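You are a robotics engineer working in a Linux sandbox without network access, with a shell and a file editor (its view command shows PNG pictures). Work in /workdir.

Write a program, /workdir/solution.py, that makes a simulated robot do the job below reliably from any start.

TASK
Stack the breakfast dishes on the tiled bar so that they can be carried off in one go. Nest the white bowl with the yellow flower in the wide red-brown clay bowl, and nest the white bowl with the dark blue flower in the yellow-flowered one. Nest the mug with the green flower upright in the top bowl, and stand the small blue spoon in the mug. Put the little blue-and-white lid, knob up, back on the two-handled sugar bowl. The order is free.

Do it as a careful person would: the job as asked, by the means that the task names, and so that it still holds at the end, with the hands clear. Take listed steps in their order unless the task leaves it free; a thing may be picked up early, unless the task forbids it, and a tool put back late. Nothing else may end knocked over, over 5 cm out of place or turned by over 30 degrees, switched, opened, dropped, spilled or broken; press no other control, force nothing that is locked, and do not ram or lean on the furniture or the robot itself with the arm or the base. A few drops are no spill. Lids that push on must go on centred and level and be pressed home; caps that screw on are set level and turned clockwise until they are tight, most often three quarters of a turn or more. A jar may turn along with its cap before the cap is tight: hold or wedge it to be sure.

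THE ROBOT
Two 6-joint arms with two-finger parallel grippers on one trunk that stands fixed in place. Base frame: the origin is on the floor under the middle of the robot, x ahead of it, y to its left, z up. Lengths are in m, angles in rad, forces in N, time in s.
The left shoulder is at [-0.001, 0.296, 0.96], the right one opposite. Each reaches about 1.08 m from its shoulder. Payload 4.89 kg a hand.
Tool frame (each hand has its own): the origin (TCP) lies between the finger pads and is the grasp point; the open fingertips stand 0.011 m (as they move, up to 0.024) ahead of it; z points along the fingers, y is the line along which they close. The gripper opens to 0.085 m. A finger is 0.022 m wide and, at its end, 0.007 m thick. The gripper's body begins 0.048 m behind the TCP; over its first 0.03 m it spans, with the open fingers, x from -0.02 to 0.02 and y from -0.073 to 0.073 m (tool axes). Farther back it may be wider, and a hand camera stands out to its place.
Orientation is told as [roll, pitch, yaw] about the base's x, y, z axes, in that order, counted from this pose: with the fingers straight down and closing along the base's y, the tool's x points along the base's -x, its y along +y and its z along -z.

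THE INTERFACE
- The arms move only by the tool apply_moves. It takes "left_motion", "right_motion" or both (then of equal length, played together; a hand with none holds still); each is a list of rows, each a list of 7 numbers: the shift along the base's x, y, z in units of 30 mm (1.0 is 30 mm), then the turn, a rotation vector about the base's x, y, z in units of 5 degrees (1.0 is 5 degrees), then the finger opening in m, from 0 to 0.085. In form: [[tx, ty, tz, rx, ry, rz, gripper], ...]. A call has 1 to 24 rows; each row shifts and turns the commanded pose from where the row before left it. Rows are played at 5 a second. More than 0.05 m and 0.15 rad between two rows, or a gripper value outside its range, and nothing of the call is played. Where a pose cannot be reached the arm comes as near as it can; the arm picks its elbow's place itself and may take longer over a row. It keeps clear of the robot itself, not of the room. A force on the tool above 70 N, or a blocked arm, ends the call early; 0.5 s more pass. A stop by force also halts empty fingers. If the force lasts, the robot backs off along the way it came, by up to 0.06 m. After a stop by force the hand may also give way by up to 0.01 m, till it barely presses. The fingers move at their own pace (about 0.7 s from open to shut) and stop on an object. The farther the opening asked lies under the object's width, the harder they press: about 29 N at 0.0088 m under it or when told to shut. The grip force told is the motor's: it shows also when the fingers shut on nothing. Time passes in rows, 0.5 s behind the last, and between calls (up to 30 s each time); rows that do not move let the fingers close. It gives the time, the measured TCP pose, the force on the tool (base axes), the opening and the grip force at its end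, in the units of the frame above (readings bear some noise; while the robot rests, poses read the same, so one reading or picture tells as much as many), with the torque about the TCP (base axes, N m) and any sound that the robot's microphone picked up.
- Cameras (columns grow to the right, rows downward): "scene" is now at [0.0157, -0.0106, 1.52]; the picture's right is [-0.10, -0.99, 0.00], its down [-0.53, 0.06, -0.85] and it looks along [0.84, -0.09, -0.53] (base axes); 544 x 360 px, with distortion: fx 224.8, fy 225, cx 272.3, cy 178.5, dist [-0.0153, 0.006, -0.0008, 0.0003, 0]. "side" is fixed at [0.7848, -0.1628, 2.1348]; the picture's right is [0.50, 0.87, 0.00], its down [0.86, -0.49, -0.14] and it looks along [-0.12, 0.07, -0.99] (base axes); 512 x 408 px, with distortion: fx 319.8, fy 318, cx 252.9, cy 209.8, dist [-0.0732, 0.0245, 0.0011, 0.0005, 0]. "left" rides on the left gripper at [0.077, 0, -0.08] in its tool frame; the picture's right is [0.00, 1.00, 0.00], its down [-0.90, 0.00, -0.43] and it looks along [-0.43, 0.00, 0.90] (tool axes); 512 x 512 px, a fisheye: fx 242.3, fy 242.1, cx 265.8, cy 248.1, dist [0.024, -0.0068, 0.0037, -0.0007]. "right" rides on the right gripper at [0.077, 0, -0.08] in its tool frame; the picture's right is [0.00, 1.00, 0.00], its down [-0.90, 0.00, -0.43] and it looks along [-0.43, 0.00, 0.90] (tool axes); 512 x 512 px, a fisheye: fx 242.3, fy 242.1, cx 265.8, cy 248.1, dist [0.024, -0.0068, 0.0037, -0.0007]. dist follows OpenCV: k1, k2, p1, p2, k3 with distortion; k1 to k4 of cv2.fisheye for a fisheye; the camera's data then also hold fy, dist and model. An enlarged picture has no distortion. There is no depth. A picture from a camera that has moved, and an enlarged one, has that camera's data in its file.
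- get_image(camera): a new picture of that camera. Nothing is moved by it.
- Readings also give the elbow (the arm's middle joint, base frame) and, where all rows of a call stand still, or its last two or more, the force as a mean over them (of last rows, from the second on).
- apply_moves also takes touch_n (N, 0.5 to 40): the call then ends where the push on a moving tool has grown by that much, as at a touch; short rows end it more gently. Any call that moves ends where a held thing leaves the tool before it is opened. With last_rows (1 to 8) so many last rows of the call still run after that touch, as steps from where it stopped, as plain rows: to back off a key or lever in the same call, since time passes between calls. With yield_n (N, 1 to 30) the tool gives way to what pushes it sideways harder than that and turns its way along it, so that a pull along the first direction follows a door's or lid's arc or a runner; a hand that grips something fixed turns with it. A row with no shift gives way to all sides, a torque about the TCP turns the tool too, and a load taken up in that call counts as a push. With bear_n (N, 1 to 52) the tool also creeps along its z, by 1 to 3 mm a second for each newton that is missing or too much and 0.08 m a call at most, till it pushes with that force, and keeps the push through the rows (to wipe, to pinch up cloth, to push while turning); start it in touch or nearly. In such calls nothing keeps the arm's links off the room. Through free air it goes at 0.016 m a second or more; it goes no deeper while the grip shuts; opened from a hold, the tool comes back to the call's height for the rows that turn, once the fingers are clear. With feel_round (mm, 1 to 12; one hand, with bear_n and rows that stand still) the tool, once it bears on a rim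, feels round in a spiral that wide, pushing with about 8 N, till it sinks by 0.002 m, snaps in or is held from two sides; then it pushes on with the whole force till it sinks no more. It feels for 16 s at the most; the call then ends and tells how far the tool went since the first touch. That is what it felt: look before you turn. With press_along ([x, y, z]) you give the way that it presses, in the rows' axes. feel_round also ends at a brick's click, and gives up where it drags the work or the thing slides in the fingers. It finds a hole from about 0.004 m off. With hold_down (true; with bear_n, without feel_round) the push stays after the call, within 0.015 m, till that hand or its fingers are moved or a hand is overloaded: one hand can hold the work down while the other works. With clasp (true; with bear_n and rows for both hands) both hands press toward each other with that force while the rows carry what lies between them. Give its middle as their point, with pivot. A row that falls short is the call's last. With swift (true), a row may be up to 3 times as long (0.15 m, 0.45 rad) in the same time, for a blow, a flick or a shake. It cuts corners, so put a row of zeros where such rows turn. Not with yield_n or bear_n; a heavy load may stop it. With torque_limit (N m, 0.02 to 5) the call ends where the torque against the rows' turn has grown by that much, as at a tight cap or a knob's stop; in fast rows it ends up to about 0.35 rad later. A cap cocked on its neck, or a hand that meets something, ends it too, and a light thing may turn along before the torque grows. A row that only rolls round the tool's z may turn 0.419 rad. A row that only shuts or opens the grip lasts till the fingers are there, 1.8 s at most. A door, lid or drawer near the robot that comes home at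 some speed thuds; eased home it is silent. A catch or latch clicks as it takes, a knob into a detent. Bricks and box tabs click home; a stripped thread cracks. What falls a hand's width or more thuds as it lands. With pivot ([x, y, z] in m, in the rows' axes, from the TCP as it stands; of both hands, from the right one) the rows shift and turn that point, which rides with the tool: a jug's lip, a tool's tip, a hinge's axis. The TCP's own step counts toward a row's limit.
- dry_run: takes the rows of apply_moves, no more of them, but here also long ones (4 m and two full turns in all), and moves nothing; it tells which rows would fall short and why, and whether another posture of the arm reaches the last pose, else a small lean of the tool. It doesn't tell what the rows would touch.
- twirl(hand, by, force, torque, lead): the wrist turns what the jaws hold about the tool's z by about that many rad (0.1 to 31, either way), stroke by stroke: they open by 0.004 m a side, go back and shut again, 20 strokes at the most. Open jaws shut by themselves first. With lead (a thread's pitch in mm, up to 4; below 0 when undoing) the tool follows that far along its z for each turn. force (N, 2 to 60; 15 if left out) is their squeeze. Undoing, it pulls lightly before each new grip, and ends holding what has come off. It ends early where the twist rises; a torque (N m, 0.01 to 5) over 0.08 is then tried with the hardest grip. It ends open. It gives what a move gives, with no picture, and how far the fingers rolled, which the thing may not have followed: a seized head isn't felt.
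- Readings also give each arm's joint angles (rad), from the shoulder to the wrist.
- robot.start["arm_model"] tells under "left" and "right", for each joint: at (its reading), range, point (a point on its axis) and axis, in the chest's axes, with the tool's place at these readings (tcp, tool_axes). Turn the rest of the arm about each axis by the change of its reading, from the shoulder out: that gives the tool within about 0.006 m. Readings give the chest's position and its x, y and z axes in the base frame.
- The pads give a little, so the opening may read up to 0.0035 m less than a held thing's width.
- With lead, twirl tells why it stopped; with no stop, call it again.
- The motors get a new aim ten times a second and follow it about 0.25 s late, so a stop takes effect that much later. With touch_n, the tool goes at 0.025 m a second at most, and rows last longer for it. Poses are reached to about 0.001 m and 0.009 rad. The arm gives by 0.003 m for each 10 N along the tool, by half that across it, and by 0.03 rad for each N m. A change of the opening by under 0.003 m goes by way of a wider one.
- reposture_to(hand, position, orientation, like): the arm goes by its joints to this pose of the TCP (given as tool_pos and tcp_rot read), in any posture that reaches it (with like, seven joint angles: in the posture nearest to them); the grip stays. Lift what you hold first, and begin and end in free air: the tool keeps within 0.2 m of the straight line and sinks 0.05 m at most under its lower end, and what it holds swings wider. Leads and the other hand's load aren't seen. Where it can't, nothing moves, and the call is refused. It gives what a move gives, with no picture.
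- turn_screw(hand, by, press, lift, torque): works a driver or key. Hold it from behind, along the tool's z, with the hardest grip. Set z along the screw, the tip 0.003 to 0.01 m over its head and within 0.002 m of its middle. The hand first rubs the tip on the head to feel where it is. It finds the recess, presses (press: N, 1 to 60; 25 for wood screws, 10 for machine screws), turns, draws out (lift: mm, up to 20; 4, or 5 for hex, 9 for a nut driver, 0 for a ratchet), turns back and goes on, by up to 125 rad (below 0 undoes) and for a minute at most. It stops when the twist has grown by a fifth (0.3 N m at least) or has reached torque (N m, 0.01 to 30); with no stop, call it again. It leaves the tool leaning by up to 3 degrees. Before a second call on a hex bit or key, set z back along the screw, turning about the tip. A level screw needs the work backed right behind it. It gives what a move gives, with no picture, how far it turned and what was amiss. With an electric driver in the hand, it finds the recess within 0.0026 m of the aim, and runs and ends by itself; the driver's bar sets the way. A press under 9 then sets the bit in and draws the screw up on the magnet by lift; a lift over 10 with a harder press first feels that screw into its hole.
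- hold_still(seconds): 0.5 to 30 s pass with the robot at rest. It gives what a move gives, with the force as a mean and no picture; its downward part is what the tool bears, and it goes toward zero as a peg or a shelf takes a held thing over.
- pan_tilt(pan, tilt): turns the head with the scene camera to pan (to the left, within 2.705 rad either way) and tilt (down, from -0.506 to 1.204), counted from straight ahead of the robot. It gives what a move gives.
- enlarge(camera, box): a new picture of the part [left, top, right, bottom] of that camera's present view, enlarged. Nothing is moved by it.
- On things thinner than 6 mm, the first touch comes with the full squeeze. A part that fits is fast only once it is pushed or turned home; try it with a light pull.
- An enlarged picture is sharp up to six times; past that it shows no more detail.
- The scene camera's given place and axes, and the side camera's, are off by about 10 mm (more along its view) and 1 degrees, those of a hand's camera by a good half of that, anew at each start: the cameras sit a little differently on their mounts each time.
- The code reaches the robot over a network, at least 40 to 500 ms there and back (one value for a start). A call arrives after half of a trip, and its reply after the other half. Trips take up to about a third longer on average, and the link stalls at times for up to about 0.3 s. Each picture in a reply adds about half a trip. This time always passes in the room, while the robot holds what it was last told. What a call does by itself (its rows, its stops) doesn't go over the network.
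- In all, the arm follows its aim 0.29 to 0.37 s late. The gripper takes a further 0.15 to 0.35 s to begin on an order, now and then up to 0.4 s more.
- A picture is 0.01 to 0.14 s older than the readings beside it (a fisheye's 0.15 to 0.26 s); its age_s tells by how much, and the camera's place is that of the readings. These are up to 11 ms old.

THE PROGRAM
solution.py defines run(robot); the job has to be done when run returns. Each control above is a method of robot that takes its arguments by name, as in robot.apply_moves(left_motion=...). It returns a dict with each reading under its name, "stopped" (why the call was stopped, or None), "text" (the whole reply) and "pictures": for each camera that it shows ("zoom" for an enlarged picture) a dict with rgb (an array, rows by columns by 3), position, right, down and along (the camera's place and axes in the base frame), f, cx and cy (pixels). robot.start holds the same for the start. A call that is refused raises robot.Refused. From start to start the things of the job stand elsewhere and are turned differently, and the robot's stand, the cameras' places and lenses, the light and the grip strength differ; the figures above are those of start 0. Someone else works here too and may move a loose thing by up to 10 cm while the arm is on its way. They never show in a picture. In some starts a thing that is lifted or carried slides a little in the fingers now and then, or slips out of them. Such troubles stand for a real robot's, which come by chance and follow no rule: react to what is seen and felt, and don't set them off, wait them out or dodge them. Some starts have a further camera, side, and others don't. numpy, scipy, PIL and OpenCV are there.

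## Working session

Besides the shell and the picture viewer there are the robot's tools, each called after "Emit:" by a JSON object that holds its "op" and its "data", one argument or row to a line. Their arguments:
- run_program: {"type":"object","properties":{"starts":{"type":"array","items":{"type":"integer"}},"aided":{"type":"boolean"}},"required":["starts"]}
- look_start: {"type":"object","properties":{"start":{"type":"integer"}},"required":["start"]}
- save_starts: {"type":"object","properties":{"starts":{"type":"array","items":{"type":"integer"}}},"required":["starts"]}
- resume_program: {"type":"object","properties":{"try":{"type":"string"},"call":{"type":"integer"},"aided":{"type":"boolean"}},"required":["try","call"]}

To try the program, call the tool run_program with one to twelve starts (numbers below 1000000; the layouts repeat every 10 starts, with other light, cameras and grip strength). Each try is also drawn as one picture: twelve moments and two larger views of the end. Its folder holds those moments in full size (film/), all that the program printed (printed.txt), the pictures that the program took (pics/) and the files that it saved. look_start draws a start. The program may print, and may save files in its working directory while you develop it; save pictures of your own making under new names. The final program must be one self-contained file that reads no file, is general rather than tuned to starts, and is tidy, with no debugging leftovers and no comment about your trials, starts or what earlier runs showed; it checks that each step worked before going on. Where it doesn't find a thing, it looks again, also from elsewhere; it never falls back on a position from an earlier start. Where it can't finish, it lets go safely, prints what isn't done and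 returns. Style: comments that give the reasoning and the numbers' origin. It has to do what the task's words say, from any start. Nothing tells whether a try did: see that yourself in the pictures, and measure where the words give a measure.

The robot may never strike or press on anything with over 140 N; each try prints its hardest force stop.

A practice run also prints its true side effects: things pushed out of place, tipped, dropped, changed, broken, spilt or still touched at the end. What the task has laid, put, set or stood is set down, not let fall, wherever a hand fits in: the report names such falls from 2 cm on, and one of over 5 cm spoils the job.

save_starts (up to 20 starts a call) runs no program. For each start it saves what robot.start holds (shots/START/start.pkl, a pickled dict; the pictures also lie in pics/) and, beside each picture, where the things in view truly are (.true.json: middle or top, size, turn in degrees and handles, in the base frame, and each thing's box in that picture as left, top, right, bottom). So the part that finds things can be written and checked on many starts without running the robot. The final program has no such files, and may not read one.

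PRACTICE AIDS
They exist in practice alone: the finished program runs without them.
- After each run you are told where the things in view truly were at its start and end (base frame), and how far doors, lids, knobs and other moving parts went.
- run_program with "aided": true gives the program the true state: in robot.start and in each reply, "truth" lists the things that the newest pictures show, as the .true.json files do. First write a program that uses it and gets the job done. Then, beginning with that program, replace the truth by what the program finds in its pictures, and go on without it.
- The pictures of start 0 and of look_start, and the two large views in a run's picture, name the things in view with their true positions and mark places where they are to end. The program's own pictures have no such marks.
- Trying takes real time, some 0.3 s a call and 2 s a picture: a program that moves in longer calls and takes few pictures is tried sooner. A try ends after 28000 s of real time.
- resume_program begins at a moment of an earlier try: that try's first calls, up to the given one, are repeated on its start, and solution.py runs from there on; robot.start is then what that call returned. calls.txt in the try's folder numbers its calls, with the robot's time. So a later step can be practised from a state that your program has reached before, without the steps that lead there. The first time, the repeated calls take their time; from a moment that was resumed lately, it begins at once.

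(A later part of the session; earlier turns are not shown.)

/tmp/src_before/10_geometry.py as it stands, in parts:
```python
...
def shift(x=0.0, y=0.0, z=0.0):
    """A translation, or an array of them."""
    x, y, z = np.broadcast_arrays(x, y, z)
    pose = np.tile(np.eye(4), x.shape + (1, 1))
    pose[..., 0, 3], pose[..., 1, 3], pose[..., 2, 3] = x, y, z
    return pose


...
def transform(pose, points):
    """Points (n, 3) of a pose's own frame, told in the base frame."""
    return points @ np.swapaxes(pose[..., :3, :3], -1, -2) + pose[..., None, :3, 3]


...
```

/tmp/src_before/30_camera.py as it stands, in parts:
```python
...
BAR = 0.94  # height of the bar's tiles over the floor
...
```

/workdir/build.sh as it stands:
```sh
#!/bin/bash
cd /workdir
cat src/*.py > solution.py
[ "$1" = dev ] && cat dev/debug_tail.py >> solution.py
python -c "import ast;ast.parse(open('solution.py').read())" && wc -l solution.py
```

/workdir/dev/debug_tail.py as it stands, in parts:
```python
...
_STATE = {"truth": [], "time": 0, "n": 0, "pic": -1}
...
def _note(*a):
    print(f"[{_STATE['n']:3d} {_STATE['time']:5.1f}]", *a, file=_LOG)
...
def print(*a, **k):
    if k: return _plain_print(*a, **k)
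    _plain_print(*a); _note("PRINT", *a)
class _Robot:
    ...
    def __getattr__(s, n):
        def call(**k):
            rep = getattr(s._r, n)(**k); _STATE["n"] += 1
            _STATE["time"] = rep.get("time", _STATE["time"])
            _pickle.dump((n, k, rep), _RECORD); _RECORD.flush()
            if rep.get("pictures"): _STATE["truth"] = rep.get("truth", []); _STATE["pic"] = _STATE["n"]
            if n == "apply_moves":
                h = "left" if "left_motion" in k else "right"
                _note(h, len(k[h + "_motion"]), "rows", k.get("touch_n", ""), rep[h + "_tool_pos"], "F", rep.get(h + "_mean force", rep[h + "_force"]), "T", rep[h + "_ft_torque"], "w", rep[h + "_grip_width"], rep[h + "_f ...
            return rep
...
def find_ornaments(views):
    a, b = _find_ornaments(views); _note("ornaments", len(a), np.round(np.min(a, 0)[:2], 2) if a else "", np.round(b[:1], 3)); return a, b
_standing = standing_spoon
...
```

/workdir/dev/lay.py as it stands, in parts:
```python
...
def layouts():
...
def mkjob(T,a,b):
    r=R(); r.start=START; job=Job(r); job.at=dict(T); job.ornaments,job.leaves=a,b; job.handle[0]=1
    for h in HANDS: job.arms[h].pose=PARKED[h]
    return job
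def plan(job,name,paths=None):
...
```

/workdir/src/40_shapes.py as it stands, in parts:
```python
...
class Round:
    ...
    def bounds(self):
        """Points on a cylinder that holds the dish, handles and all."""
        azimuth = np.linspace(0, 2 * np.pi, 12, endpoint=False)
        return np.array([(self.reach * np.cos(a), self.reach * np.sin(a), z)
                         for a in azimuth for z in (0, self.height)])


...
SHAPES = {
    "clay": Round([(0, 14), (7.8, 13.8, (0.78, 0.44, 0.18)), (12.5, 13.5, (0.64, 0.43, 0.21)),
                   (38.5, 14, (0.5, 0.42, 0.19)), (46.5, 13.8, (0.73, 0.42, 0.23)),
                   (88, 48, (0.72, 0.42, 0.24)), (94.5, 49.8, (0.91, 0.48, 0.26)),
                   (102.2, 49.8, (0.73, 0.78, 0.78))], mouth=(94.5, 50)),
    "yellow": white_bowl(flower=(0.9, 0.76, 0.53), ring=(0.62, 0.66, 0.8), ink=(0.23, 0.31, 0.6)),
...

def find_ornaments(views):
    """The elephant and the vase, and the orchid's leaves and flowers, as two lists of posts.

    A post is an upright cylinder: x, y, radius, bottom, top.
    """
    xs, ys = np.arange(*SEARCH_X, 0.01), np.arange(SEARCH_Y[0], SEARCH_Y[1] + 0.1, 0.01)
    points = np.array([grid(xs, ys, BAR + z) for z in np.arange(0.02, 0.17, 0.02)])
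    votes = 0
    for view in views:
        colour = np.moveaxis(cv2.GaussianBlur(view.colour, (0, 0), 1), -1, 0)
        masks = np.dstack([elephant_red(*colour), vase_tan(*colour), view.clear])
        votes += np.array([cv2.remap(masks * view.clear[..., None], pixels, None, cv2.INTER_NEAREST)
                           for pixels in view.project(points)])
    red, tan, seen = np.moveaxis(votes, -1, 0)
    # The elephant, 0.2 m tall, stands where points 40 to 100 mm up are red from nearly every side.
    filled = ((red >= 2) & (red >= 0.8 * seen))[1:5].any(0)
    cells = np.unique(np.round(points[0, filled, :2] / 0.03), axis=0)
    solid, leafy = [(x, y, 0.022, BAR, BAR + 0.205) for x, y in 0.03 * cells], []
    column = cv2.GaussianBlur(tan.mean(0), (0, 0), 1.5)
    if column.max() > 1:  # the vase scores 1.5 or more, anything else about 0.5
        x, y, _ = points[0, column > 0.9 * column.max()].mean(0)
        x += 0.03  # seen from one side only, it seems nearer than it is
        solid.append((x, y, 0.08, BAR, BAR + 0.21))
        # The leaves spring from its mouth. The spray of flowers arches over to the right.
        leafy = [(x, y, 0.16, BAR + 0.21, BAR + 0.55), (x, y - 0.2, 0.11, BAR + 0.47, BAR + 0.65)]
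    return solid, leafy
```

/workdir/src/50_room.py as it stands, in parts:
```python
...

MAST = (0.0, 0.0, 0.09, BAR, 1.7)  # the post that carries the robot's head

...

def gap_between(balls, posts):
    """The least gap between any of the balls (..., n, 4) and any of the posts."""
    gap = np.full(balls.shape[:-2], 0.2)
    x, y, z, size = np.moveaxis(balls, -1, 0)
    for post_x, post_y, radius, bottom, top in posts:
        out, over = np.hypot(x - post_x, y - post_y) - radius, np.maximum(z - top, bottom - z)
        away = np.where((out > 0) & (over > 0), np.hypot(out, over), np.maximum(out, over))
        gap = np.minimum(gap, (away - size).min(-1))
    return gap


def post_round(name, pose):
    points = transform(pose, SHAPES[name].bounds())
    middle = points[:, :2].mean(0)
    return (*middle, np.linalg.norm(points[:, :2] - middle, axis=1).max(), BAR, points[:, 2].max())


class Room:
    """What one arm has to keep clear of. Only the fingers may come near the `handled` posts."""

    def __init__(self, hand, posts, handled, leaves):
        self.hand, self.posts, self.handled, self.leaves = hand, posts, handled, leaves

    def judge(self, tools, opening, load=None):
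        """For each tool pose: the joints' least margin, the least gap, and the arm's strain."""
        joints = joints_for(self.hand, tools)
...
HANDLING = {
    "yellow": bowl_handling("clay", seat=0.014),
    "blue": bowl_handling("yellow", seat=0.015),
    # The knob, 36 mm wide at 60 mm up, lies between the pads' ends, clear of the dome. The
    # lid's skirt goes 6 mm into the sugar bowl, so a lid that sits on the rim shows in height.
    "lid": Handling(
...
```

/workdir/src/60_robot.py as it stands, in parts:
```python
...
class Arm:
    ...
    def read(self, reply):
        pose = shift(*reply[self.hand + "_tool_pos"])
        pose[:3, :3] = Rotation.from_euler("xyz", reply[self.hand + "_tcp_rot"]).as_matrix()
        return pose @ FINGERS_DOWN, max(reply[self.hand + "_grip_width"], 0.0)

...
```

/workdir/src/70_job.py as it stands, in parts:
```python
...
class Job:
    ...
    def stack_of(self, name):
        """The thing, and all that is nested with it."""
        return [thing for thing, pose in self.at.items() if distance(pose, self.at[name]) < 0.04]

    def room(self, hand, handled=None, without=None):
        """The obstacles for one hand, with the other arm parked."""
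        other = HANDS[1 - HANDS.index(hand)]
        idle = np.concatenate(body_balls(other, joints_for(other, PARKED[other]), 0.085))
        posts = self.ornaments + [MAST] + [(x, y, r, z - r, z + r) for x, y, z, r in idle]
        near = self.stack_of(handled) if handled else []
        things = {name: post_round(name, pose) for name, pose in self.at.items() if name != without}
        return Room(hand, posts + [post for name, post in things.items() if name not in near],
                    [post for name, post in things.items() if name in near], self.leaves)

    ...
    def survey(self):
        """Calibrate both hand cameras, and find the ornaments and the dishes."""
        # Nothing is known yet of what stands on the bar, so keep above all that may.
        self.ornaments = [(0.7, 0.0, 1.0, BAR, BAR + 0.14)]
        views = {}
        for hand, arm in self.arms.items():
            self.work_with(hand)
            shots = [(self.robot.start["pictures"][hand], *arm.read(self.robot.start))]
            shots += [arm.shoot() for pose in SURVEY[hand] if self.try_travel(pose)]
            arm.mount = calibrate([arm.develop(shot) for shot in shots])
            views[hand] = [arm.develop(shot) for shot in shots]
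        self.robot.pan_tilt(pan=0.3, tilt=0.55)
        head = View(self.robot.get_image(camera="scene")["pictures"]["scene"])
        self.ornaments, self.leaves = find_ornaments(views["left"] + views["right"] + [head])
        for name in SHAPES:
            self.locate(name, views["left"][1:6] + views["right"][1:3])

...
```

View /tmp/a.png

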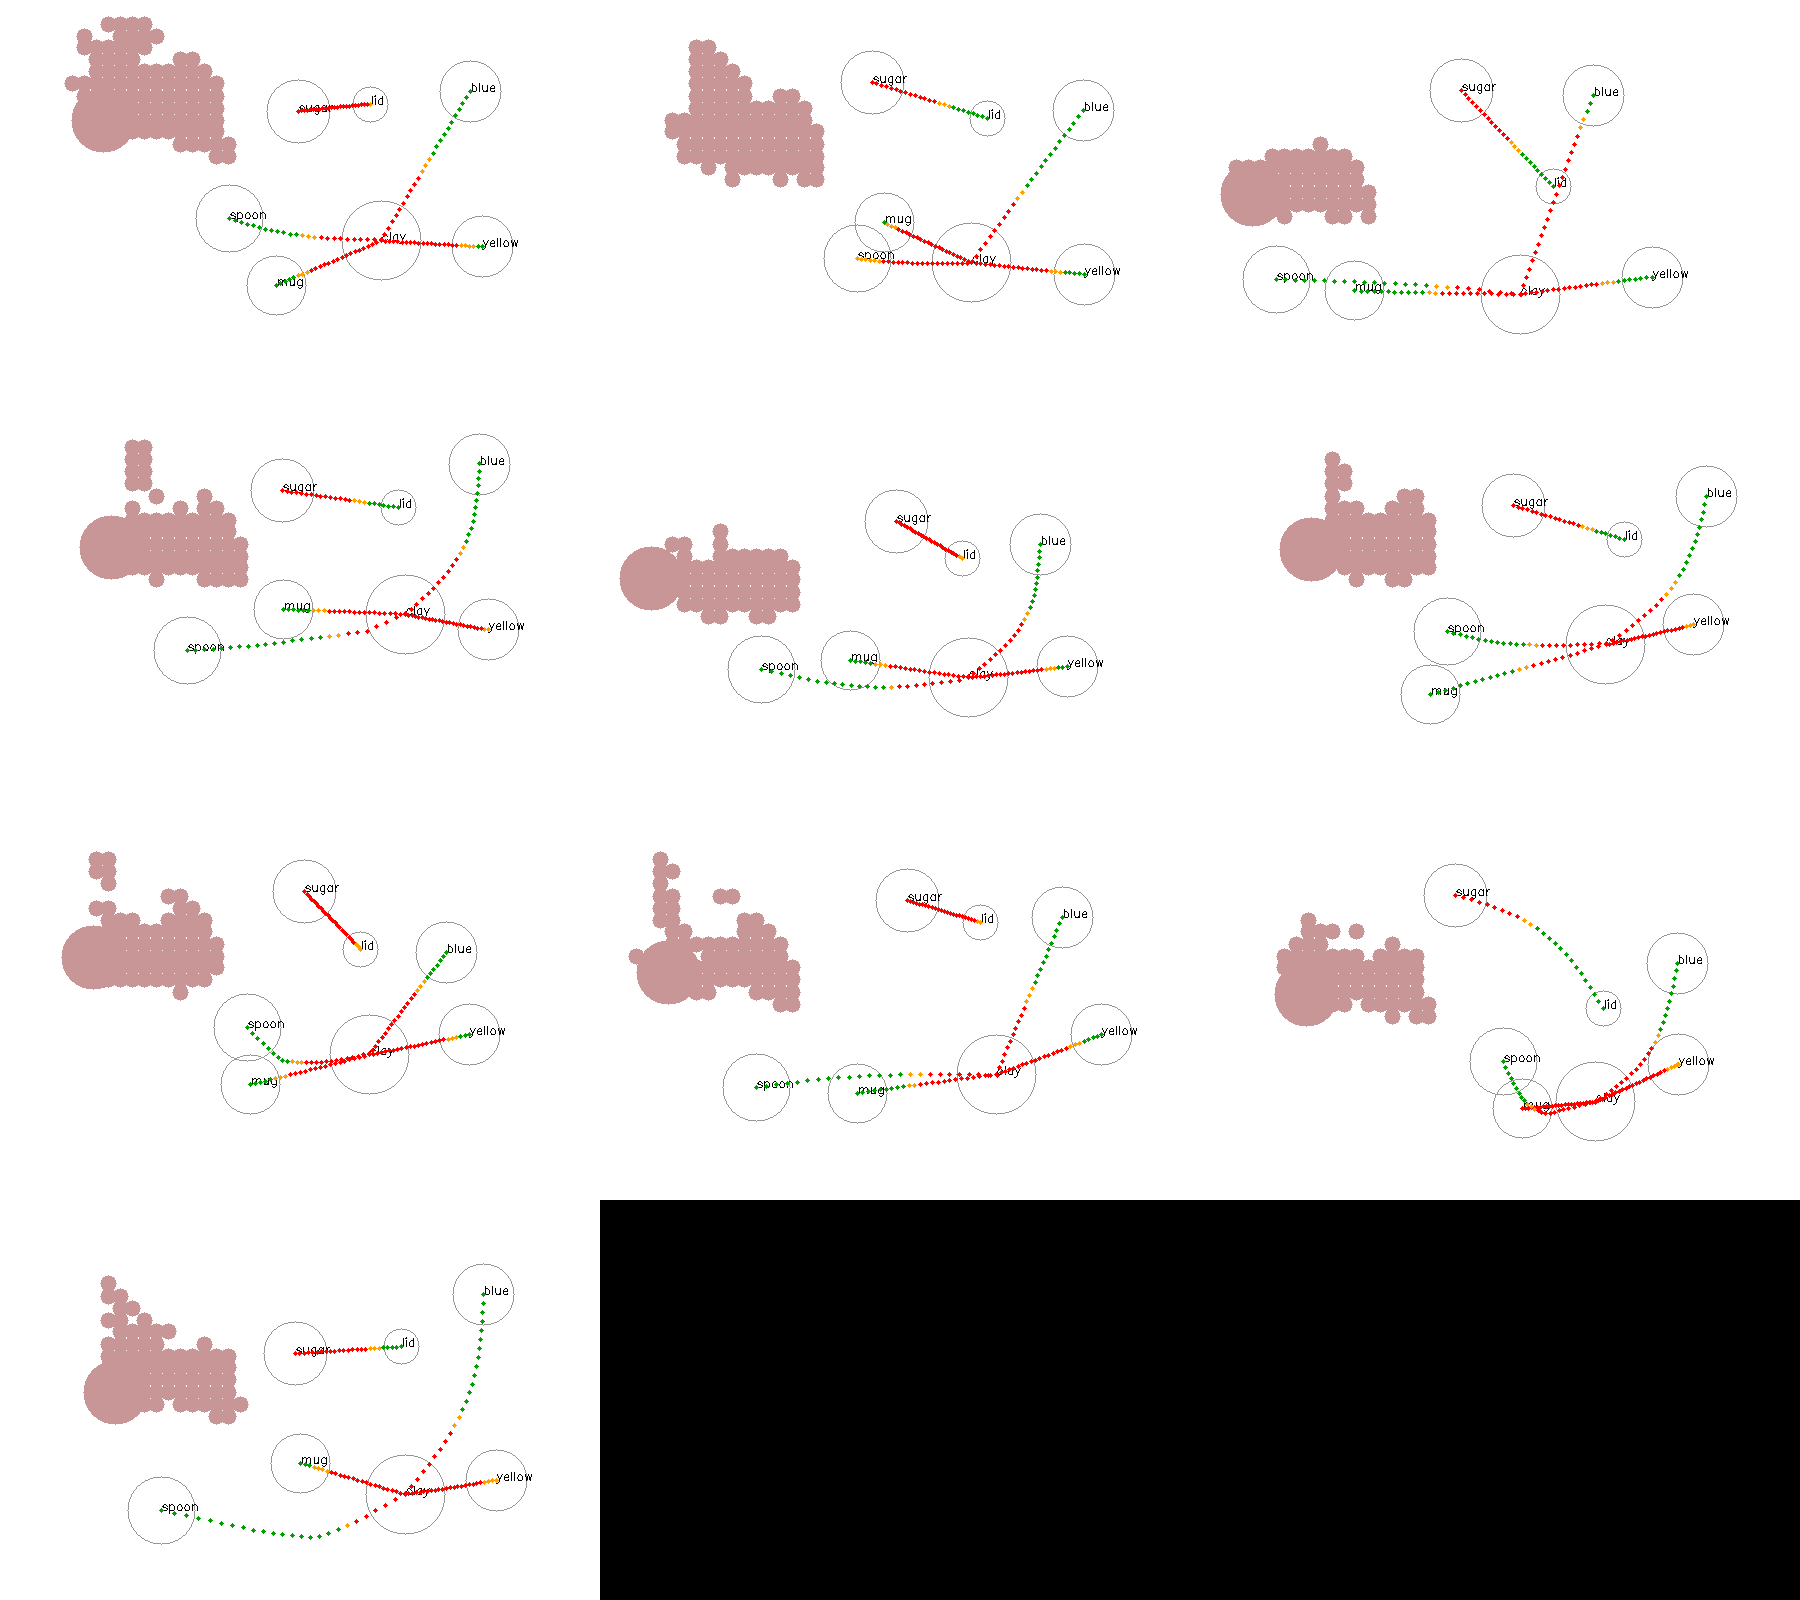

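```bash
cd /workdir && python - <<'E'
p='src/50_room.py'; s=open(p).read()
a=s.index('def gap_between'); b=s.index('class Room')
s=s[:a]+'''def gap_between(balls, posts):
    """The least gap between any of the balls (..., n, 4) and any of the posts."""
    flat = balls.reshape(-1, 4)
    gap, z = np.full(len(flat), 0.3), flat[:, 2].copy()
    for places, radius, bottom, top in posts:
        out = cdist(np.reshape(places, (-1, 2)), flat[:, :2]).min(0) - radius
        over = np.maximum(z - top, bottom - z)
        away = np.where((out > 0) & (over > 0), np.sqrt(out ** 2 + over ** 2), np.maximum(out, over))
        gap = np.minimum(gap, away)
    return (gap.reshape(balls.shape[:-1]) - balls[..., 3]).min(-1)


def post_round(name, pose):
    points = transform(pose, SHAPES[name].bounds())
    middle = points[:, :2].mean(0)
    return Post(middle, np.linalg.norm(points[:, :2] - middle, axis=1).max(), BAR, points[:, 2].max())


'''+s[b:]
s=s.replace("MAST = (0.0, 0.0, 0.09, BAR, 1.7)  # the post that carries the robot's head","MAST = Post((0.0, 0.0), 0.09, BAR, 1.7)  # it carries the robot's head")
open(p,'w').write(s)
p='src/40_shapes.py'; s=open(p).read()
s=s.replace('''def find_ornaments(views):
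    """The elephant and the vase, and the orchid's leaves and flowers, as two lists of posts.

    A post is an upright cylinder: x, y, radius, bottom, top.
    """
''','''class Post(NamedTuple):
    """An obstacle: an upright cylinder at one place (x, y), or at each of several."""
    places: np.ndarray
    radius: float
    bottom: float
    top: float


def find_ornaments(views):
    """The elephant and the vase, and the orchid's leaves and flowers, as two lists of posts."""
''')
s=s.replace("solid, leafy = [(x, y, 0.022, BAR, BAR + 0.205) for x, y in 0.03 * cells], []","solid, leafy = [Post(0.03 * cells, 0.022, BAR, BAR + 0.205)] if len(cells) else [], []")
s=s.replace("solid.append((x, y, 0.08, BAR, BAR + 0.21))","solid.append(Post((x, y), 0.08, BAR, BAR + 0.21))")
s=s.replace("leafy = [(x, y, 0.16, BAR + 0.21, BAR + 0.55), (x, y - 0.2, 0.11, BAR + 0.47, BAR + 0.65)]","leafy = [Post((x, y), 0.16, BAR + 0.21, BAR + 0.55),\n                 Post((x, y - 0.2), 0.11, BAR + 0.47, BAR + 0.65)]")
open(p,'w').write(s)
p='src/70_job.py'; s=open(p).read()
s=s.replace("[(x, y, r, z - r, z + r) for x, y, z, r in idle]","[Post((x, y), r, z - r, z + r) for x, y, z, r in idle]")
s=s.replace("[(0.7, 0.0, 1.0, BAR, BAR + 0.14)]","[Post((0.7, 0.0), 1.0, BAR, BAR + 0.14)]")
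open(p,'w').write(s)
p='dev/debug_tail.py'; s=open(p).read()
s=s.replace('''_note("ornaments", len(a), np.round(np.min(a, 0)[:2], 2) if a else "", np.round(b[:1], 3))''','''_note("ornaments", len(a[0][0]), np.round(np.min(a[0][0], 0), 2), np.round(b[0][0], 3) if b else None)''')
s=s.replace('''            rep = getattr(s._r, n)(**k); _STATE["n"] += 1
''','''            if _STATE["n"] > 300: raise SystemError("call limit")
            rep = getattr(s._r, n)(**k); _STATE["n"] += 1
''')
open(p,'w').write(s)
E
rm /tmp/lay.pkl; cd dev && sed -i '/^if __name__/,$d' lay.py && cat > disp.py <<'E'
from lay import *
L=layouts(); seed=int(sys.argv[1]); rng=np.random.default_rng(seed); bad=0;N=0; t0=time.time()
for it in range(int(sys.argv[2])):
  for s,(T,a,b) in sorted(L.items()):
    for name in HANDLING:
        job=mkjob(T,a,b)
        for n in HANDLING:
            if n==name: break
            job.at[n]=shift(*job.at[HANDLING[n].target][:3,3])@HANDLING[n].seat
        mv=name if rng.random()<.7 else HANDLING[name].target
        group=job.stack_of(mv)
        for _ in range(100):
            ang=rng.uniform(0,7); d=shift(*(rng.uniform(.05,.1)*np.array([np.cos(ang),np.sin(ang)])))
            p=d@job.at[mv]; pts=transform(p,SHAPES[mv].bounds())
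            others=a+[post_round(n,q) for n,q in job.at.items() if n not in group]
            if gap_between(np.c_[pts,0*pts[:,0]],others)>.02 and p[0,3]>.41 and p[0,3]<1.1 and p[1,3]>-.42: break
        else: continue
        for n in group: job.at[n]=d@job.at[n]
        job.handle[:]=0; job.handle[rng.integers(36)]=1
        r=plan(job,name); N+=1
        if 'NONE' in r or 'NOWAY' in r or 'SPIN' in r: bad+=1; print(s,mv,np.round(p[:2,3],2),round(np.degrees(np.arctan2(p[1,0],p[0,0]))),r,flush=True)
print(bad,N,time.time()-t0)
E
export OMP_NUM_THREADS=1; python -c "import lay; lay.layouts()"; python disp.py 1 4 > /tmp/d1 & python disp.py 2 4 > /tmp/d2; wait; cat /tmp/d1 /tmp/d2
```

```text
0 spoon [0.73 0.39] -129 spoon NONE
3 lid [ 0.96 -0.16] -102 lid NONE
0 spoon [0.71 0.3 ] -129 spoon NONE
1 sugar [1.03 0.17] 90 lid l l50 -6>9 c1.1 SPIN1 
3 sugar [1.02 0.22] 167 lid NONE
6 spoon [0.7 0.3] -88 spoon NONE
2 spoon [0.58 0.73] 114 spoon NONE
7 197 164.17960715293884
3 lid [ 1.   -0.15] -102 lid NONE
2 spoon [0.55 0.72] 114 spoon NONE
3 spoon [0.64 0.42] 176 spoon NONE
4 spoon [0.6  0.48] -76 spoon NONE
0 spoon [0.75 0.35] -129 spoon NONE
3 spoon [0.62 0.36] 176 spoon NONE
6 198 162.59362936019897
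```

```bash
cd /workdir && ./build.sh dev
```

```text
1532 solution.py
```

Emit:
{"op": "run_program", "data": {
  "starts": [43,45,48,49,50,51],
  "aided": true
}}

```text
start 43: the program ran to its end; ended at 551 s after 191 calls; force stops 1, the hardest at 70 N; side effects: talavera mug tipped; picture: runs/011_start43/film.png
truly, at the start (base frame, m): talavera bowl middle [0.625, -0.32, 0.969], turned -5.0 degrees; talavera bowl middle [1.04, -0.299, 0.969], turned 51.0 degrees; talavera mug middle [0.688, 0.18, 0.986], turned -45.0 degrees; enamel spoon middle [0.588, 0.431, 0.942], turned 176.0 degrees; talavera mug top [0.676, 0.192, 0.944], turned -45.0 degrees; sugar bowl lid middle [0.931, -0.096, 0.974], turned -102.0 degrees; sugar bowl middle [0.973, 0.194, 0.985], turned 167.0 degrees; clay bowl middle [0.664, -0.113, 0.965], turned -83.0 degrees
truly, at the end (base frame, m): talavera bowl middle [0.664, -0.114, 0.983], turned 4.0 degrees; talavera bowl middle [0.662, -0.117, 0.998], turned 72.0 degrees; talavera mug middle [0.523, 0.035, 0.987], turned -92.0 degrees; enamel spoon middle [0.588, 0.431, 0.942], turned 176.0 degrees; talavera mug top [0.565, 0.047, 0.976], turned -92.0 degrees; sugar bowl lid middle [0.97, 0.192, 1.058], turned -43.0 degrees; sugar bowl middle [0.973, 0.194, 0.985], turned 167.0 degrees
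Setback: stopped in row 10 (left hand): the held thing left the tool; the commanded pose is now the measured one.
Looking round for the mug.
Setback: stopped in row 12 (left hand): the held thing left the tool; the commanded pose is now the measured one.
Looking round for the mug.
Setback: the mug is not near its last place.
Setback: the mug is nowhere to be seen.
Setback: stopped in row 12 (left hand): the force on the tool passed its limit at 70 N (the readings are from after the stop); the commanded pose is now the measured one.
Setback: the mug is nowhere to be seen.
Done: yellow-flowered bowl to clay bowl.
Done: blue-flowered bowl to yellow-flowered bowl.
Done: lid to sugar bowl.
NOT done: mug to blue-flowered bowl.
NOT done: spoon to mug.

start 45: the program ran to its end; ended at 392 s after 153 calls; force stops 0; side effects: none; picture: runs/011_start45/film.png
truly, at the start (base frame, m): talavera bowl middle [0.638, -0.335, 0.969], turned 97.0 degrees; talavera bowl middle [0.958, -0.366, 0.969], turned -159.0 degrees; talavera mug middle [0.447, 0.32, 0.986], turned -169.0 degrees; enamel spoon middle [0.632, 0.292, 0.942], turned -135.0 degrees; talavera mug top [0.464, 0.323, 0.944], turned -169.0 degrees; sugar bowl lid middle [0.851, -0.161, 0.974], turned 122.0 degrees; sugar bowl middle [0.936, 0.116, 0.985], turned -51.0 degrees; clay bowl middle [0.588, -0.115, 0.965], turned -105.0 degrees
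truly, at the end (base frame, m): talavera bowl middle [0.588, -0.117, 0.983], turned 117.0 degrees; talavera bowl middle [0.587, -0.116, 0.998], turned -169.0 degrees; talavera mug middle [0.572, -0.108, 1.031], turned 151.0 degrees; enamel spoon middle [0.596, -0.12, 1.045], turned 156.0 degrees; talavera mug top [0.588, -0.116, 0.989], turned 151.0 degrees; sugar bowl lid middle [0.936, 0.117, 1.058], turned 142.0 degrees; sugar bowl middle [0.936, 0.116, 0.985], turned -51.0 degrees
Looking round for the blue-flowered bowl.
Looking round for the mug.
Looking round for the spoon.
Done: yellow-flowered bowl to clay bowl.
Done: blue-flowered bowl to yellow-flowered bowl.
Done: lid to sugar bowl.
Done: mug to blue-flowered bowl.
Done: spoon to mug.

start 48: the program ran to its end; ended at 370 s after 149 calls; force stops 0; side effects: none; picture: runs/011_start48/film.png
truly, at the start (base frame, m): talavera bowl middle [0.539, -0.295, 0.969], turned -12.0 degrees; talavera bowl middle [0.792, -0.294, 0.969], turned -16.0 degrees; talavera mug middle [0.426, 0.112, 0.986], turned 96.0 degrees; enamel spoon middle [0.553, 0.155, 0.942], turned -121.0 degrees; talavera mug top [0.428, 0.095, 0.944], turned 96.0 degrees; sugar bowl lid middle [0.679, -0.108, 0.974], turned 133.0 degrees; sugar bowl middle [0.962, 0.261, 0.985], turned 179.0 degrees; clay bowl middle [0.445, -0.089, 0.965], turned 91.0 degrees
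truly, at the end (base frame, m): talavera bowl middle [0.442, -0.087, 0.983], turned 0.0 degrees; talavera bowl middle [0.443, -0.085, 0.998], turned 4.0 degrees; talavera mug middle [0.447, -0.069, 1.032], turned 77.0 degrees; enamel spoon middle [0.449, -0.094, 1.046], turned 135.0 degrees; talavera mug top [0.444, -0.085, 0.989], turned 77.0 degrees; sugar bowl lid middle [0.961, 0.261, 1.058], turned 163.0 degrees; sugar bowl middle [0.962, 0.261, 0.985], turned 179.0 degrees
Setback: the yellow-flowered bowl does not sit in the fingers as it should.
Looking round for the yellow-flowered bowl.
Done: yellow-flowered bowl to clay bowl.
Done: blue-flowered bowl to yellow-flowered bowl.
Done: lid to sugar bowl.
Done: mug to blue-flowered bowl.
Done: spoon to mug.

start 49: the program ran to its end; ended at 397 s after 145 calls; force stops 0; side effects: none; picture: runs/011_start49/film.png
truly, at the start (base frame, m): talavera bowl middle [0.5, -0.34, 0.969], turned 75.0 degrees; talavera bowl middle [0.965, -0.309, 0.969], turned -40.0 degrees; talavera mug middle [0.541, 0.131, 0.986], turned -94.0 degrees; enamel spoon middle [0.415, 0.508, 0.942], turned -55.0 degrees; talavera mug top [0.542, 0.148, 0.944], turned -94.0 degrees; sugar bowl lid middle [0.833, -0.103, 0.974], turned 106.0 degrees; sugar bowl middle [0.816, 0.162, 0.985], turned 40.0 degrees; clay bowl middle [0.464, -0.113, 0.965], turned -88.0 degrees
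truly, at the end (base frame, m): talavera bowl middle [0.465, -0.113, 0.983], turned 97.0 degrees; talavera bowl middle [0.467, -0.114, 0.998], turned -20.0 degrees; talavera mug middle [0.458, -0.128, 1.031], turned -123.0 degrees; enamel spoon middle [0.476, -0.119, 1.046], turned 151.0 degrees; talavera mug top [0.466, -0.114, 0.989], turned -123.0 degrees; sugar bowl lid middle [0.815, 0.162, 1.058], turned 125.0 degrees; sugar bowl middle [0.816, 0.162, 0.985], turned 40.0 degrees
Looking round for the yellow-flowered bowl.
Done: yellow-flowered bowl to clay bowl.
Done: blue-flowered bowl to yellow-flowered bowl.
Done: lid to sugar bowl.
Done: mug to blue-flowered bowl.
Done: spoon to mug.

start 50: the program ran to its end; ended at 329 s after 132 calls; force stops 0; side effects: none; picture: runs/011_start50/film.png
truly, at the start (base frame, m): talavera bowl middle [0.583, -0.306, 0.969], turned 35.0 degrees; talavera bowl middle [0.972, -0.276, 0.969], turned -37.0 degrees; talavera mug middle [0.47, 0.207, 0.986], turned -172.0 degrees; enamel spoon middle [0.664, 0.338, 0.942], turned -129.0 degrees; talavera mug top [0.487, 0.209, 0.944], turned -172.0 degrees; sugar bowl lid middle [0.94, -0.026, 0.974], turned -15.0 degrees; sugar bowl middle [0.922, 0.153, 0.985], turned -34.0 degrees; clay bowl middle [0.598, -0.053, 0.965], turned 18.0 degrees
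truly, at the end (base frame, m): talavera bowl middle [0.597, -0.052, 0.983], turned 45.0 degrees; talavera bowl middle [0.597, -0.053, 0.998], turned -17.0 degrees; talavera mug middle [0.58, -0.05, 1.031], turned 169.0 degrees; enamel spoon middle [0.608, -0.06, 1.048], turned 150.0 degrees; talavera mug top [0.597, -0.053, 0.989], turned 169.0 degrees; sugar bowl lid middle [0.922, 0.154, 1.058], turned -5.0 degrees; sugar bowl middle [0.922, 0.153, 0.985], turned -34.0 degrees
Done: yellow-flowered bowl to clay bowl.
Done: blue-flowered bowl to yellow-flowered bowl.
Done: lid to sugar bowl.
Done: mug to blue-flowered bowl.
Done: spoon to mug.

start 51: the program ran to its end; ended at 628 s after 219 calls; force stops 0; side effects: talavera mug tipped; picture: runs/011_start51/film.png
truly, at the start (base frame, m): talavera bowl middle [0.514, -0.31, 0.969], turned 178.0 degrees; talavera bowl middle [0.923, -0.308, 0.969], turned -117.0 degrees; talavera mug middle [0.659, 0.197, 0.986], turned 26.0 degrees; enamel spoon middle [0.552, 0.242, 0.942], turned 83.0 degrees; talavera mug top [0.643, 0.19, 0.944], turned 26.0 degrees; sugar bowl lid middle [0.905, -0.069, 0.974], turned -66.0 degrees; sugar bowl middle [0.994, 0.22, 0.985], turned 90.0 degrees; clay bowl middle [0.543, -0.029, 0.965], turned 17.0 degrees
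truly, at the end (base frame, m): talavera bowl middle [0.542, -0.03, 0.983], turned -167.0 degrees; talavera bowl middle [0.543, -0.03, 0.998], turned -87.0 degrees; talavera mug middle [0.628, 0.33, 0.97], turned 30.0 degrees; enamel spoon middle [0.552, 0.242, 0.942], turned 83.0 degrees; talavera mug top [0.635, 0.286, 0.977], turned 30.0 degrees; sugar bowl lid middle [0.993, 0.219, 1.058], turned -45.0 degrees; sugar bowl middle [0.994, 0.22, 0.985], turned 90.0 degrees
Looking round for the yellow-flowered bowl.
Setback: stopped in row 8 (left hand): the held thing left the tool; the commanded pose is now the measured one.
Looking round for the mug.
Setback: the mug is not near its last place.
Setback: the mug is nowhere to be seen.
Setback: the mug is nowhere to be seen.
Setback: the mug is nowhere to be seen.
Setback: the mug is nowhere to be seen.
Done: yellow-flowered bowl to clay bowl.
Done: blue-flowered bowl to yellow-flowered bowl.
Done: lid to sugar bowl.
NOT done: mug to blue-flowered bowl.
NOT done: spoon to mug.
```

```bash
cd /workdir/runs; grep -n "HOLD mug" 011_start43/trace.txt | head -1; sed -n '/HOLD mug/,$p' 011_start43/trace.txt | cut -c1-190 | head -90
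```

```text
105:[ 91 242.1] HOLD mug left lean 0 joints [0.1 0.3 1.5 1.8 1.6 1.4]
[ 91 242.1] HOLD mug left lean 0 joints [0.1 0.3 1.5 1.8 1.6 1.4]
[ 92 247.1] left 14 rows  [0.6424, 0.2063, 1.1016] F [0.21, -0.49, -0.62] T [0.01, 0.0, 0.0] w 0.0325 0.0  
[ 93 247.1]   fit sight mug 0.61 at [0.6757 0.1936 0.94  ] tilt 0.0 ERR [-0.3  1.6  0. ] truetilt 0
[ 94 250.3] left 8 rows  [0.6416, 0.2074, 1.0719] F [0.1, -0.16, -0.05] T [-0.02, -0.01, 0.0] w 0.0325 0.0  
[ 95 251.8] left 3 rows  [0.6419, 0.2062, 1.0709] F [-0.15, -0.17, 0.03] T [0.01, -0.01, -0.02] w 0.0325 0.2  
[ 96 254.7] left 10 rows 2.5 [0.6401, 0.2062, 1.031] F [-0.27, -0.14, -0.01] T [-0.01, -0.03, 0.0] w 0.0325 0.0  
[ 97 254.7]   fit sight mug 0.54 at [0.6761 0.1939 0.94  ] tilt 0.0 ERR [0.1 1.9 0. ] truetilt 0
[ 98 257.0] left 3 rows  [0.6416, 0.2069, 1.0319] F [-0.05, 0.07, 0.07] T [-0.01, -0.01, 0.01] w 0.0325 0.0  
[ 99 259.2] left 3 rows  [0.6416, 0.2067, 1.0324] F [-0.03, -0.44, 0.98] T [-0.07, -0.16, -0.05] w 0.0048 19.3  
[100 261.5] left 7 rows  [0.6424, 0.2065, 1.0665] F [-0.17, -0.16, -3.24] T [0.03, 0.11, 0.0] w 0.0048 19.0  
[101 261.5]   fit look mug 0.91 at [0.6741 0.1956 0.9741] tilt 1.6 ERR [1.2 0.6 1.1] truetilt 2
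[102 265.9] left 16 rows  [0.6362, 0.0442, 1.158] F [0.5, 1.7, 0.0] T [-0.13, -0.03, 0.02] w 0.0001 17.2 stopped in row 10 (left hand): the held thing left the tool; the commanded pose is no
[102 265.9] PRINT Setback: stopped in row 10 (left hand): the held thing left the tool; the commanded pose is now the measured one.
[103 268.0] left 3 rows  [0.6365, 0.0447, 1.159] F [-0.07, -0.15, 0.0] T [0.04, -0.02, -0.03] w 0.0318 0.1  
[104 270.5] left 8 rows  [0.6363, 0.0447, 1.1839] F [-0.21, 0.25, 0.02] T [0.0, -0.01, 0.0] w 0.0318 0.0  
[105 272.6] left 6 rows  [0.6351, 0.0445, 1.2285] F [-0.03, -0.01, 0.16] T [0.0, -0.03, 0.03] w 0.0318 0.0  
[105 272.6] PRINT Looking round for the mug.
[106 274.8] left 6 rows  [0.6353, 0.1366, 1.3096] F [-0.54, 0.57, 0.44] T [-0.03, 0.0, 0.0] w 0.0318 0.2  
[108 277.5] left 6 rows  [0.5457, 0.0425, 1.3081] F [-0.25, -0.49, -0.07] T [0.0, 0.01, 0.0] w 0.0318 0.0  
[109 277.5]   fit search mug 0.47 at [0.6097 0.1443 0.94  ] tilt 0.0 ERR [-0.3  1.3  0. ] truetilt 0
[109 277.5] HOLD mug left lean 0 joints [ 0.3  0.2  1.6  1.8  1.6 -1.3]
[110 285.3] left 14 rows  [0.5588, 0.0964, 1.2] F [0.56, 0.23, -0.4] T [0.0, 0.04, 0.03] w 0.0318 0.0  
[111 289.0] left 14 rows  [0.5734, 0.1424, 1.1005] F [0.25, -0.31, -0.39] T [-0.01, 0.02, -0.02] w 0.0318 0.1  
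[112 289.0]   fit sight mug 0.63 at [0.6103 0.1431 0.94  ] tilt 0.0 ERR [0.3 0.1 0. ] truetilt 0
[113 292.1] left 7 rows  [0.5738, 0.1435, 1.0721] F [0.07, -0.11, 0.11] T [-0.01, 0.0, -0.01] w 0.0318 0.0  
[114 295.1] left 11 rows 2.5 [0.5738, 0.1436, 1.0318] F [0.07, 0.33, -0.14] T [-0.05, 0.01, 0.01] w 0.0318 0.0  
[115 295.1]   fit sight mug 0.53 at [0.6107 0.1426 0.94  ] tilt 0.0 ERR [ 0.7 -0.4  0. ] truetilt 0
[116 298.1] left 3 rows  [0.5735, 0.1438, 1.0323] F [0.8, -0.82, 0.86] T [-0.06, -0.35, -0.06] w 0.0065 20.9  
[117 300.3] left 7 rows  [0.5725, 0.1436, 1.0664] F [-0.38, 0.11, -1.85] T [-0.01, 0.11, -0.03] w 0.004 18.2  
[118 300.3]   fit look mug 0.76 at [0.6062 0.1521 0.9612] tilt 4.3 ERR [3.3 5.8 4.2] truetilt 4
[119 304.9] left 16 rows  [0.6105, -0.043, 1.1903] F [-0.1, 0.1, 0.2] T [-0.06, -0.04, -0.01] w 0.0001 17.3 stopped in row 12 (left hand): the held thing left the tool; the commanded pose is
[119 304.9] PRINT Setback: stopped in row 12 (left hand): the held thing left the tool; the commanded pose is now the measured one.
[120 307.0] left 3 rows  [0.6113, -0.0417, 1.1891] F [0.0, -0.14, 0.01] T [-0.04, 0.01, 0.02] w 0.0319 0.0  
[121 309.5] left 8 rows  [0.611, -0.0412, 1.2146] F [0.11, -0.26, 0.17] T [0.01, 0.01, -0.01] w 0.0319 0.1  
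[122 311.6] left 6 rows  [0.611, -0.0377, 1.2594] F [-0.25, 0.17, 0.04] T [-0.04, 0.0, 0.01] w 0.0319 0.0  
[122 311.6] PRINT Looking round for the mug.
[123 313.8] left 6 rows  [0.523, -0.0391, 1.3373] F [-0.71, 0.47, 0.44] T [0.0, 0.03, 0.0] w 0.0319 0.0  
[124 313.8] PRINT Setback: the mug is not near its last place.
[125 319.3] left 20 rows  [0.4464, 0.6007, 1.1911] F [-0.28, 0.56, -0.37] T [0.02, 0.0, 0.02] w 0.0319 0.1  
[127 323.8] left 12 rows  [0.7176, 0.5992, 1.1961] F [-7.51, -1.03, 19.18] T [0.17, -0.04, 0.11] w 0.033 0.4  
[129 328.0] left 14 rows  [0.4538, 0.3492, 1.1853] F [-0.74, -0.88, -0.09] T [-0.01, -0.02, 0.01] w 0.0321 0.1  
[131 331.9] left 12 rows  [0.7188, 0.3538, 1.1897] F [0.7, -0.03, -0.37] T [0.0, 0.0, -0.01] w 0.0321 0.1  
[133 336.0] left 14 rows  [0.4504, 0.0966, 1.1894] F [-0.85, -0.79, 0.11] T [-0.01, 0.03, -0.01] w 0.0321 0.0  
[135 339.4] left 10 rows  [0.7218, 0.1024, 1.1897] F [0.7, 0.21, 0.36] T [0.02, 0.01, 0.02] w 0.0321 0.0  
[137 363.7] left 17 rows  [0.2987, 0.4169, 1.3002] F [-0.82, 0.37, -0.09] T [-0.02, 0.02, 0.0] w 0.0321 0.1  
[138 367.7] right 15 rows  [0.449, 0.0003, 1.1887] F [0.26, 0.71, 0.38] T [0.02, -0.01, 0.01] w 0.0109 0.1  
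[140 371.0] right 10 rows  [0.7197, -0.001, 1.1902] F [1.03, 0.22, 0.69] T [0.02, -0.01, -0.05] w 0.0109 0.0  
[142 374.7] right 11 rows  [0.452, -0.199, 1.1915] F [-0.38, -0.17, -0.44] T [0.01, -0.01, -0.01] w 0.0109 0.0  
[144 378.0] right 10 rows  [0.7171, -0.1992, 1.1909] F [0.32, 0.01, 0.25] T [0.0, -0.03, 0.03] w 0.0109 0.1  
[146 381.5] right 11 rows  [0.4516, -0.4008, 1.1888] F [-0.43, -0.42, -0.25] T [0.03, -0.03, 0.0] w 0.0109 0.1  
[148 384.9] right 10 rows  [0.722, -0.4, 1.1915] F [0.93, 0.12, 0.18] T [0.01, 0.01, -0.04] w 0.0109 0.2  
[149 384.9] PRINT Setback: the mug is nowhere to be seen.
[150 410.5] right 15 rows  [0.4472, 0.0025, 1.1881] F [-0.2, 0.53, 0.11] T [0.04, -0.02, 0.0] w 0.0109 0.1  
[152 413.9] right 10 rows  [0.7204, -0.0012, 1.1904] F [0.94, 0.13, 0.52] T [-0.02, 0.05, -0.01] w 0.0109 0.0  
[154 417.4] right 11 rows  [0.4502, -0.1999, 1.1899] F [-0.54, -0.99, -0.25] T [-0.01, -0.02, 0.01] w 0.0109 0.1  
[156 420.7] right 10 rows  [0.7207, -0.2008, 1.1907] F [1.08, -0.02, 0.22] T [0.02, 0.02, -0.01] w 0.0109 0.0  
[158 424.2] right 11 rows  [0.4471, -0.4011, 1.1896] F [-0.7, -0.4, 0.11] T [-0.02, -0.01, 0.0] w 0.0109 0.0  
[160 427.5] right 10 rows  [0.7232, -0.398, 1.1888] F [0.89, 0.15, 0.25] T [-0.03, -0.03, 0.01] w 0.0109 0.1  
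[162 450.9] right 14 rows  [0.2979, -0.4219, 1.3012] F [-0.84, -0.31, 0.33] T [0.02, -0.03, 0.0] w 0.0109 0.1  
[163 453.7] left 9 rows  [0.4489, 0.6033, 1.1902] F [0.6, 0.45, -0.03] T [0.02, 0.0, -0.01] w 0.0321 0.0  
[165 457.2] left 12 rows  [0.7179, 0.5971, 1.2187] F [0.5, -1.92, -3.38] T [-0.02, 0.04, 0.0] w 0.0321 0.5 stopped in row 12 (left hand): the force on the tool passed its limit at 70 N (the 
[165 457.2] PRINT Setback: stopped in row 12 (left hand): the force on the tool passed its limit at 70 N (the readings are from after the stop); the commanded pose is now the measured one.
[166 460.2] left 10 rows  [0.4485, 0.6013, 1.19] F [-0.84, 0.16, -0.17] T [0.0, 0.0, 0.01] w 0.0321 0.1  
[168 464.7] left 12 rows  [0.7195, 0.5986, 1.1923] F [-5.34, -2.94, 13.73] T [-0.02, 0.07, 0.01] w 0.0373 1.0  
[170 469.2] left 15 rows  [0.4505, 0.3514, 1.1888] F [-0.09, -0.77, 0.19] T [-0.05, 0.0, 0.02] w 0.0325 0.0  
[172 472.9] left 12 rows  [0.7221, 0.3478, 1.1901] F [0.3, 0.13, -0.7] T [-0.01, 0.04, 0.01] w 0.0325 0.0  
[174 477.1] left 14 rows  [0.4507, 0.1015, 1.1887] F [-0.6, -0.4, -0.07] T [-0.02, 0.01, 0.04] w 0.0325 0.1  
[176 480.5] left 10 rows  [0.7181, 0.0975, 1.1908] F [0.51, -0.14, 0.35] T [-0.04, 0.01, 0.0] w 0.0325 0.0  
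[178 505.0] left 17 rows  [0.3007, 0.4221, 1.3012] F [-1.2, 0.62, -0.25] T [-0.01, 0.03, 0.0] w 0.0325 0.1  
[179 509.0] right 15 rows  [0.448, 0.0001, 1.1922] F [0.14, 0.56, 0.31] T [-0.03, 0.0, 0.03] w 0.0109 0.1  
[181 512.3] right 10 rows  [0.7226, -0.0004, 1.187] F [0.44, -0.32, 0.57] T [-0.01, -0.01, -0.02] w 0.0109 0.1  
[183 515.9] right 11 rows  [0.4473, -0.2005, 1.1896] F [-0.54, -0.46, -0.2] T [0.01, 0.0, 0.0] w 0.0109 0.2  
[185 519.2] right 10 rows  [0.7225, -0.1993, 1.1895] F [0.64, 0.21, 0.37] T [0.01, 0.03, -0.01] w 0.0109 0.1  
[187 522.8] right 11 rows  [0.4469, -0.3993, 1.1906] F [-0.55, -0.05, -0.5] T [0.01, -0.02, -0.01] w 0.0109 0.1  
[189 526.1] right 10 rows  [0.7216, -0.3998, 1.1905] F [0.84, -0.21, 0.39] T [-0.01, 0.01, -0.01] w 0.0109 0.0  
[190 526.1] PRINT Setback: the mug is nowhere to be seen.
[191 550.5] right 14 rows  [0.3021, -0.419, 1.2988] F [-1.1, 0.1, -0.08] T [0.01, -0.04, 0.01] w 0.0109 0.0  
[191 550.5] PRINT Done: yellow-flowered bowl to clay bowl.
[191 550.5] PRINT Done: blue-flowered bowl to yellow-flowered bowl.
[191 550.5] PRINT Done: lid to sugar bowl.
[191 550.5] PRINT NOT done: mug to blue-flowered bowl.
[191 550.5] PRINT NOT done: spoon to mug.
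[191 550.5] cpu 214 MB 471
```

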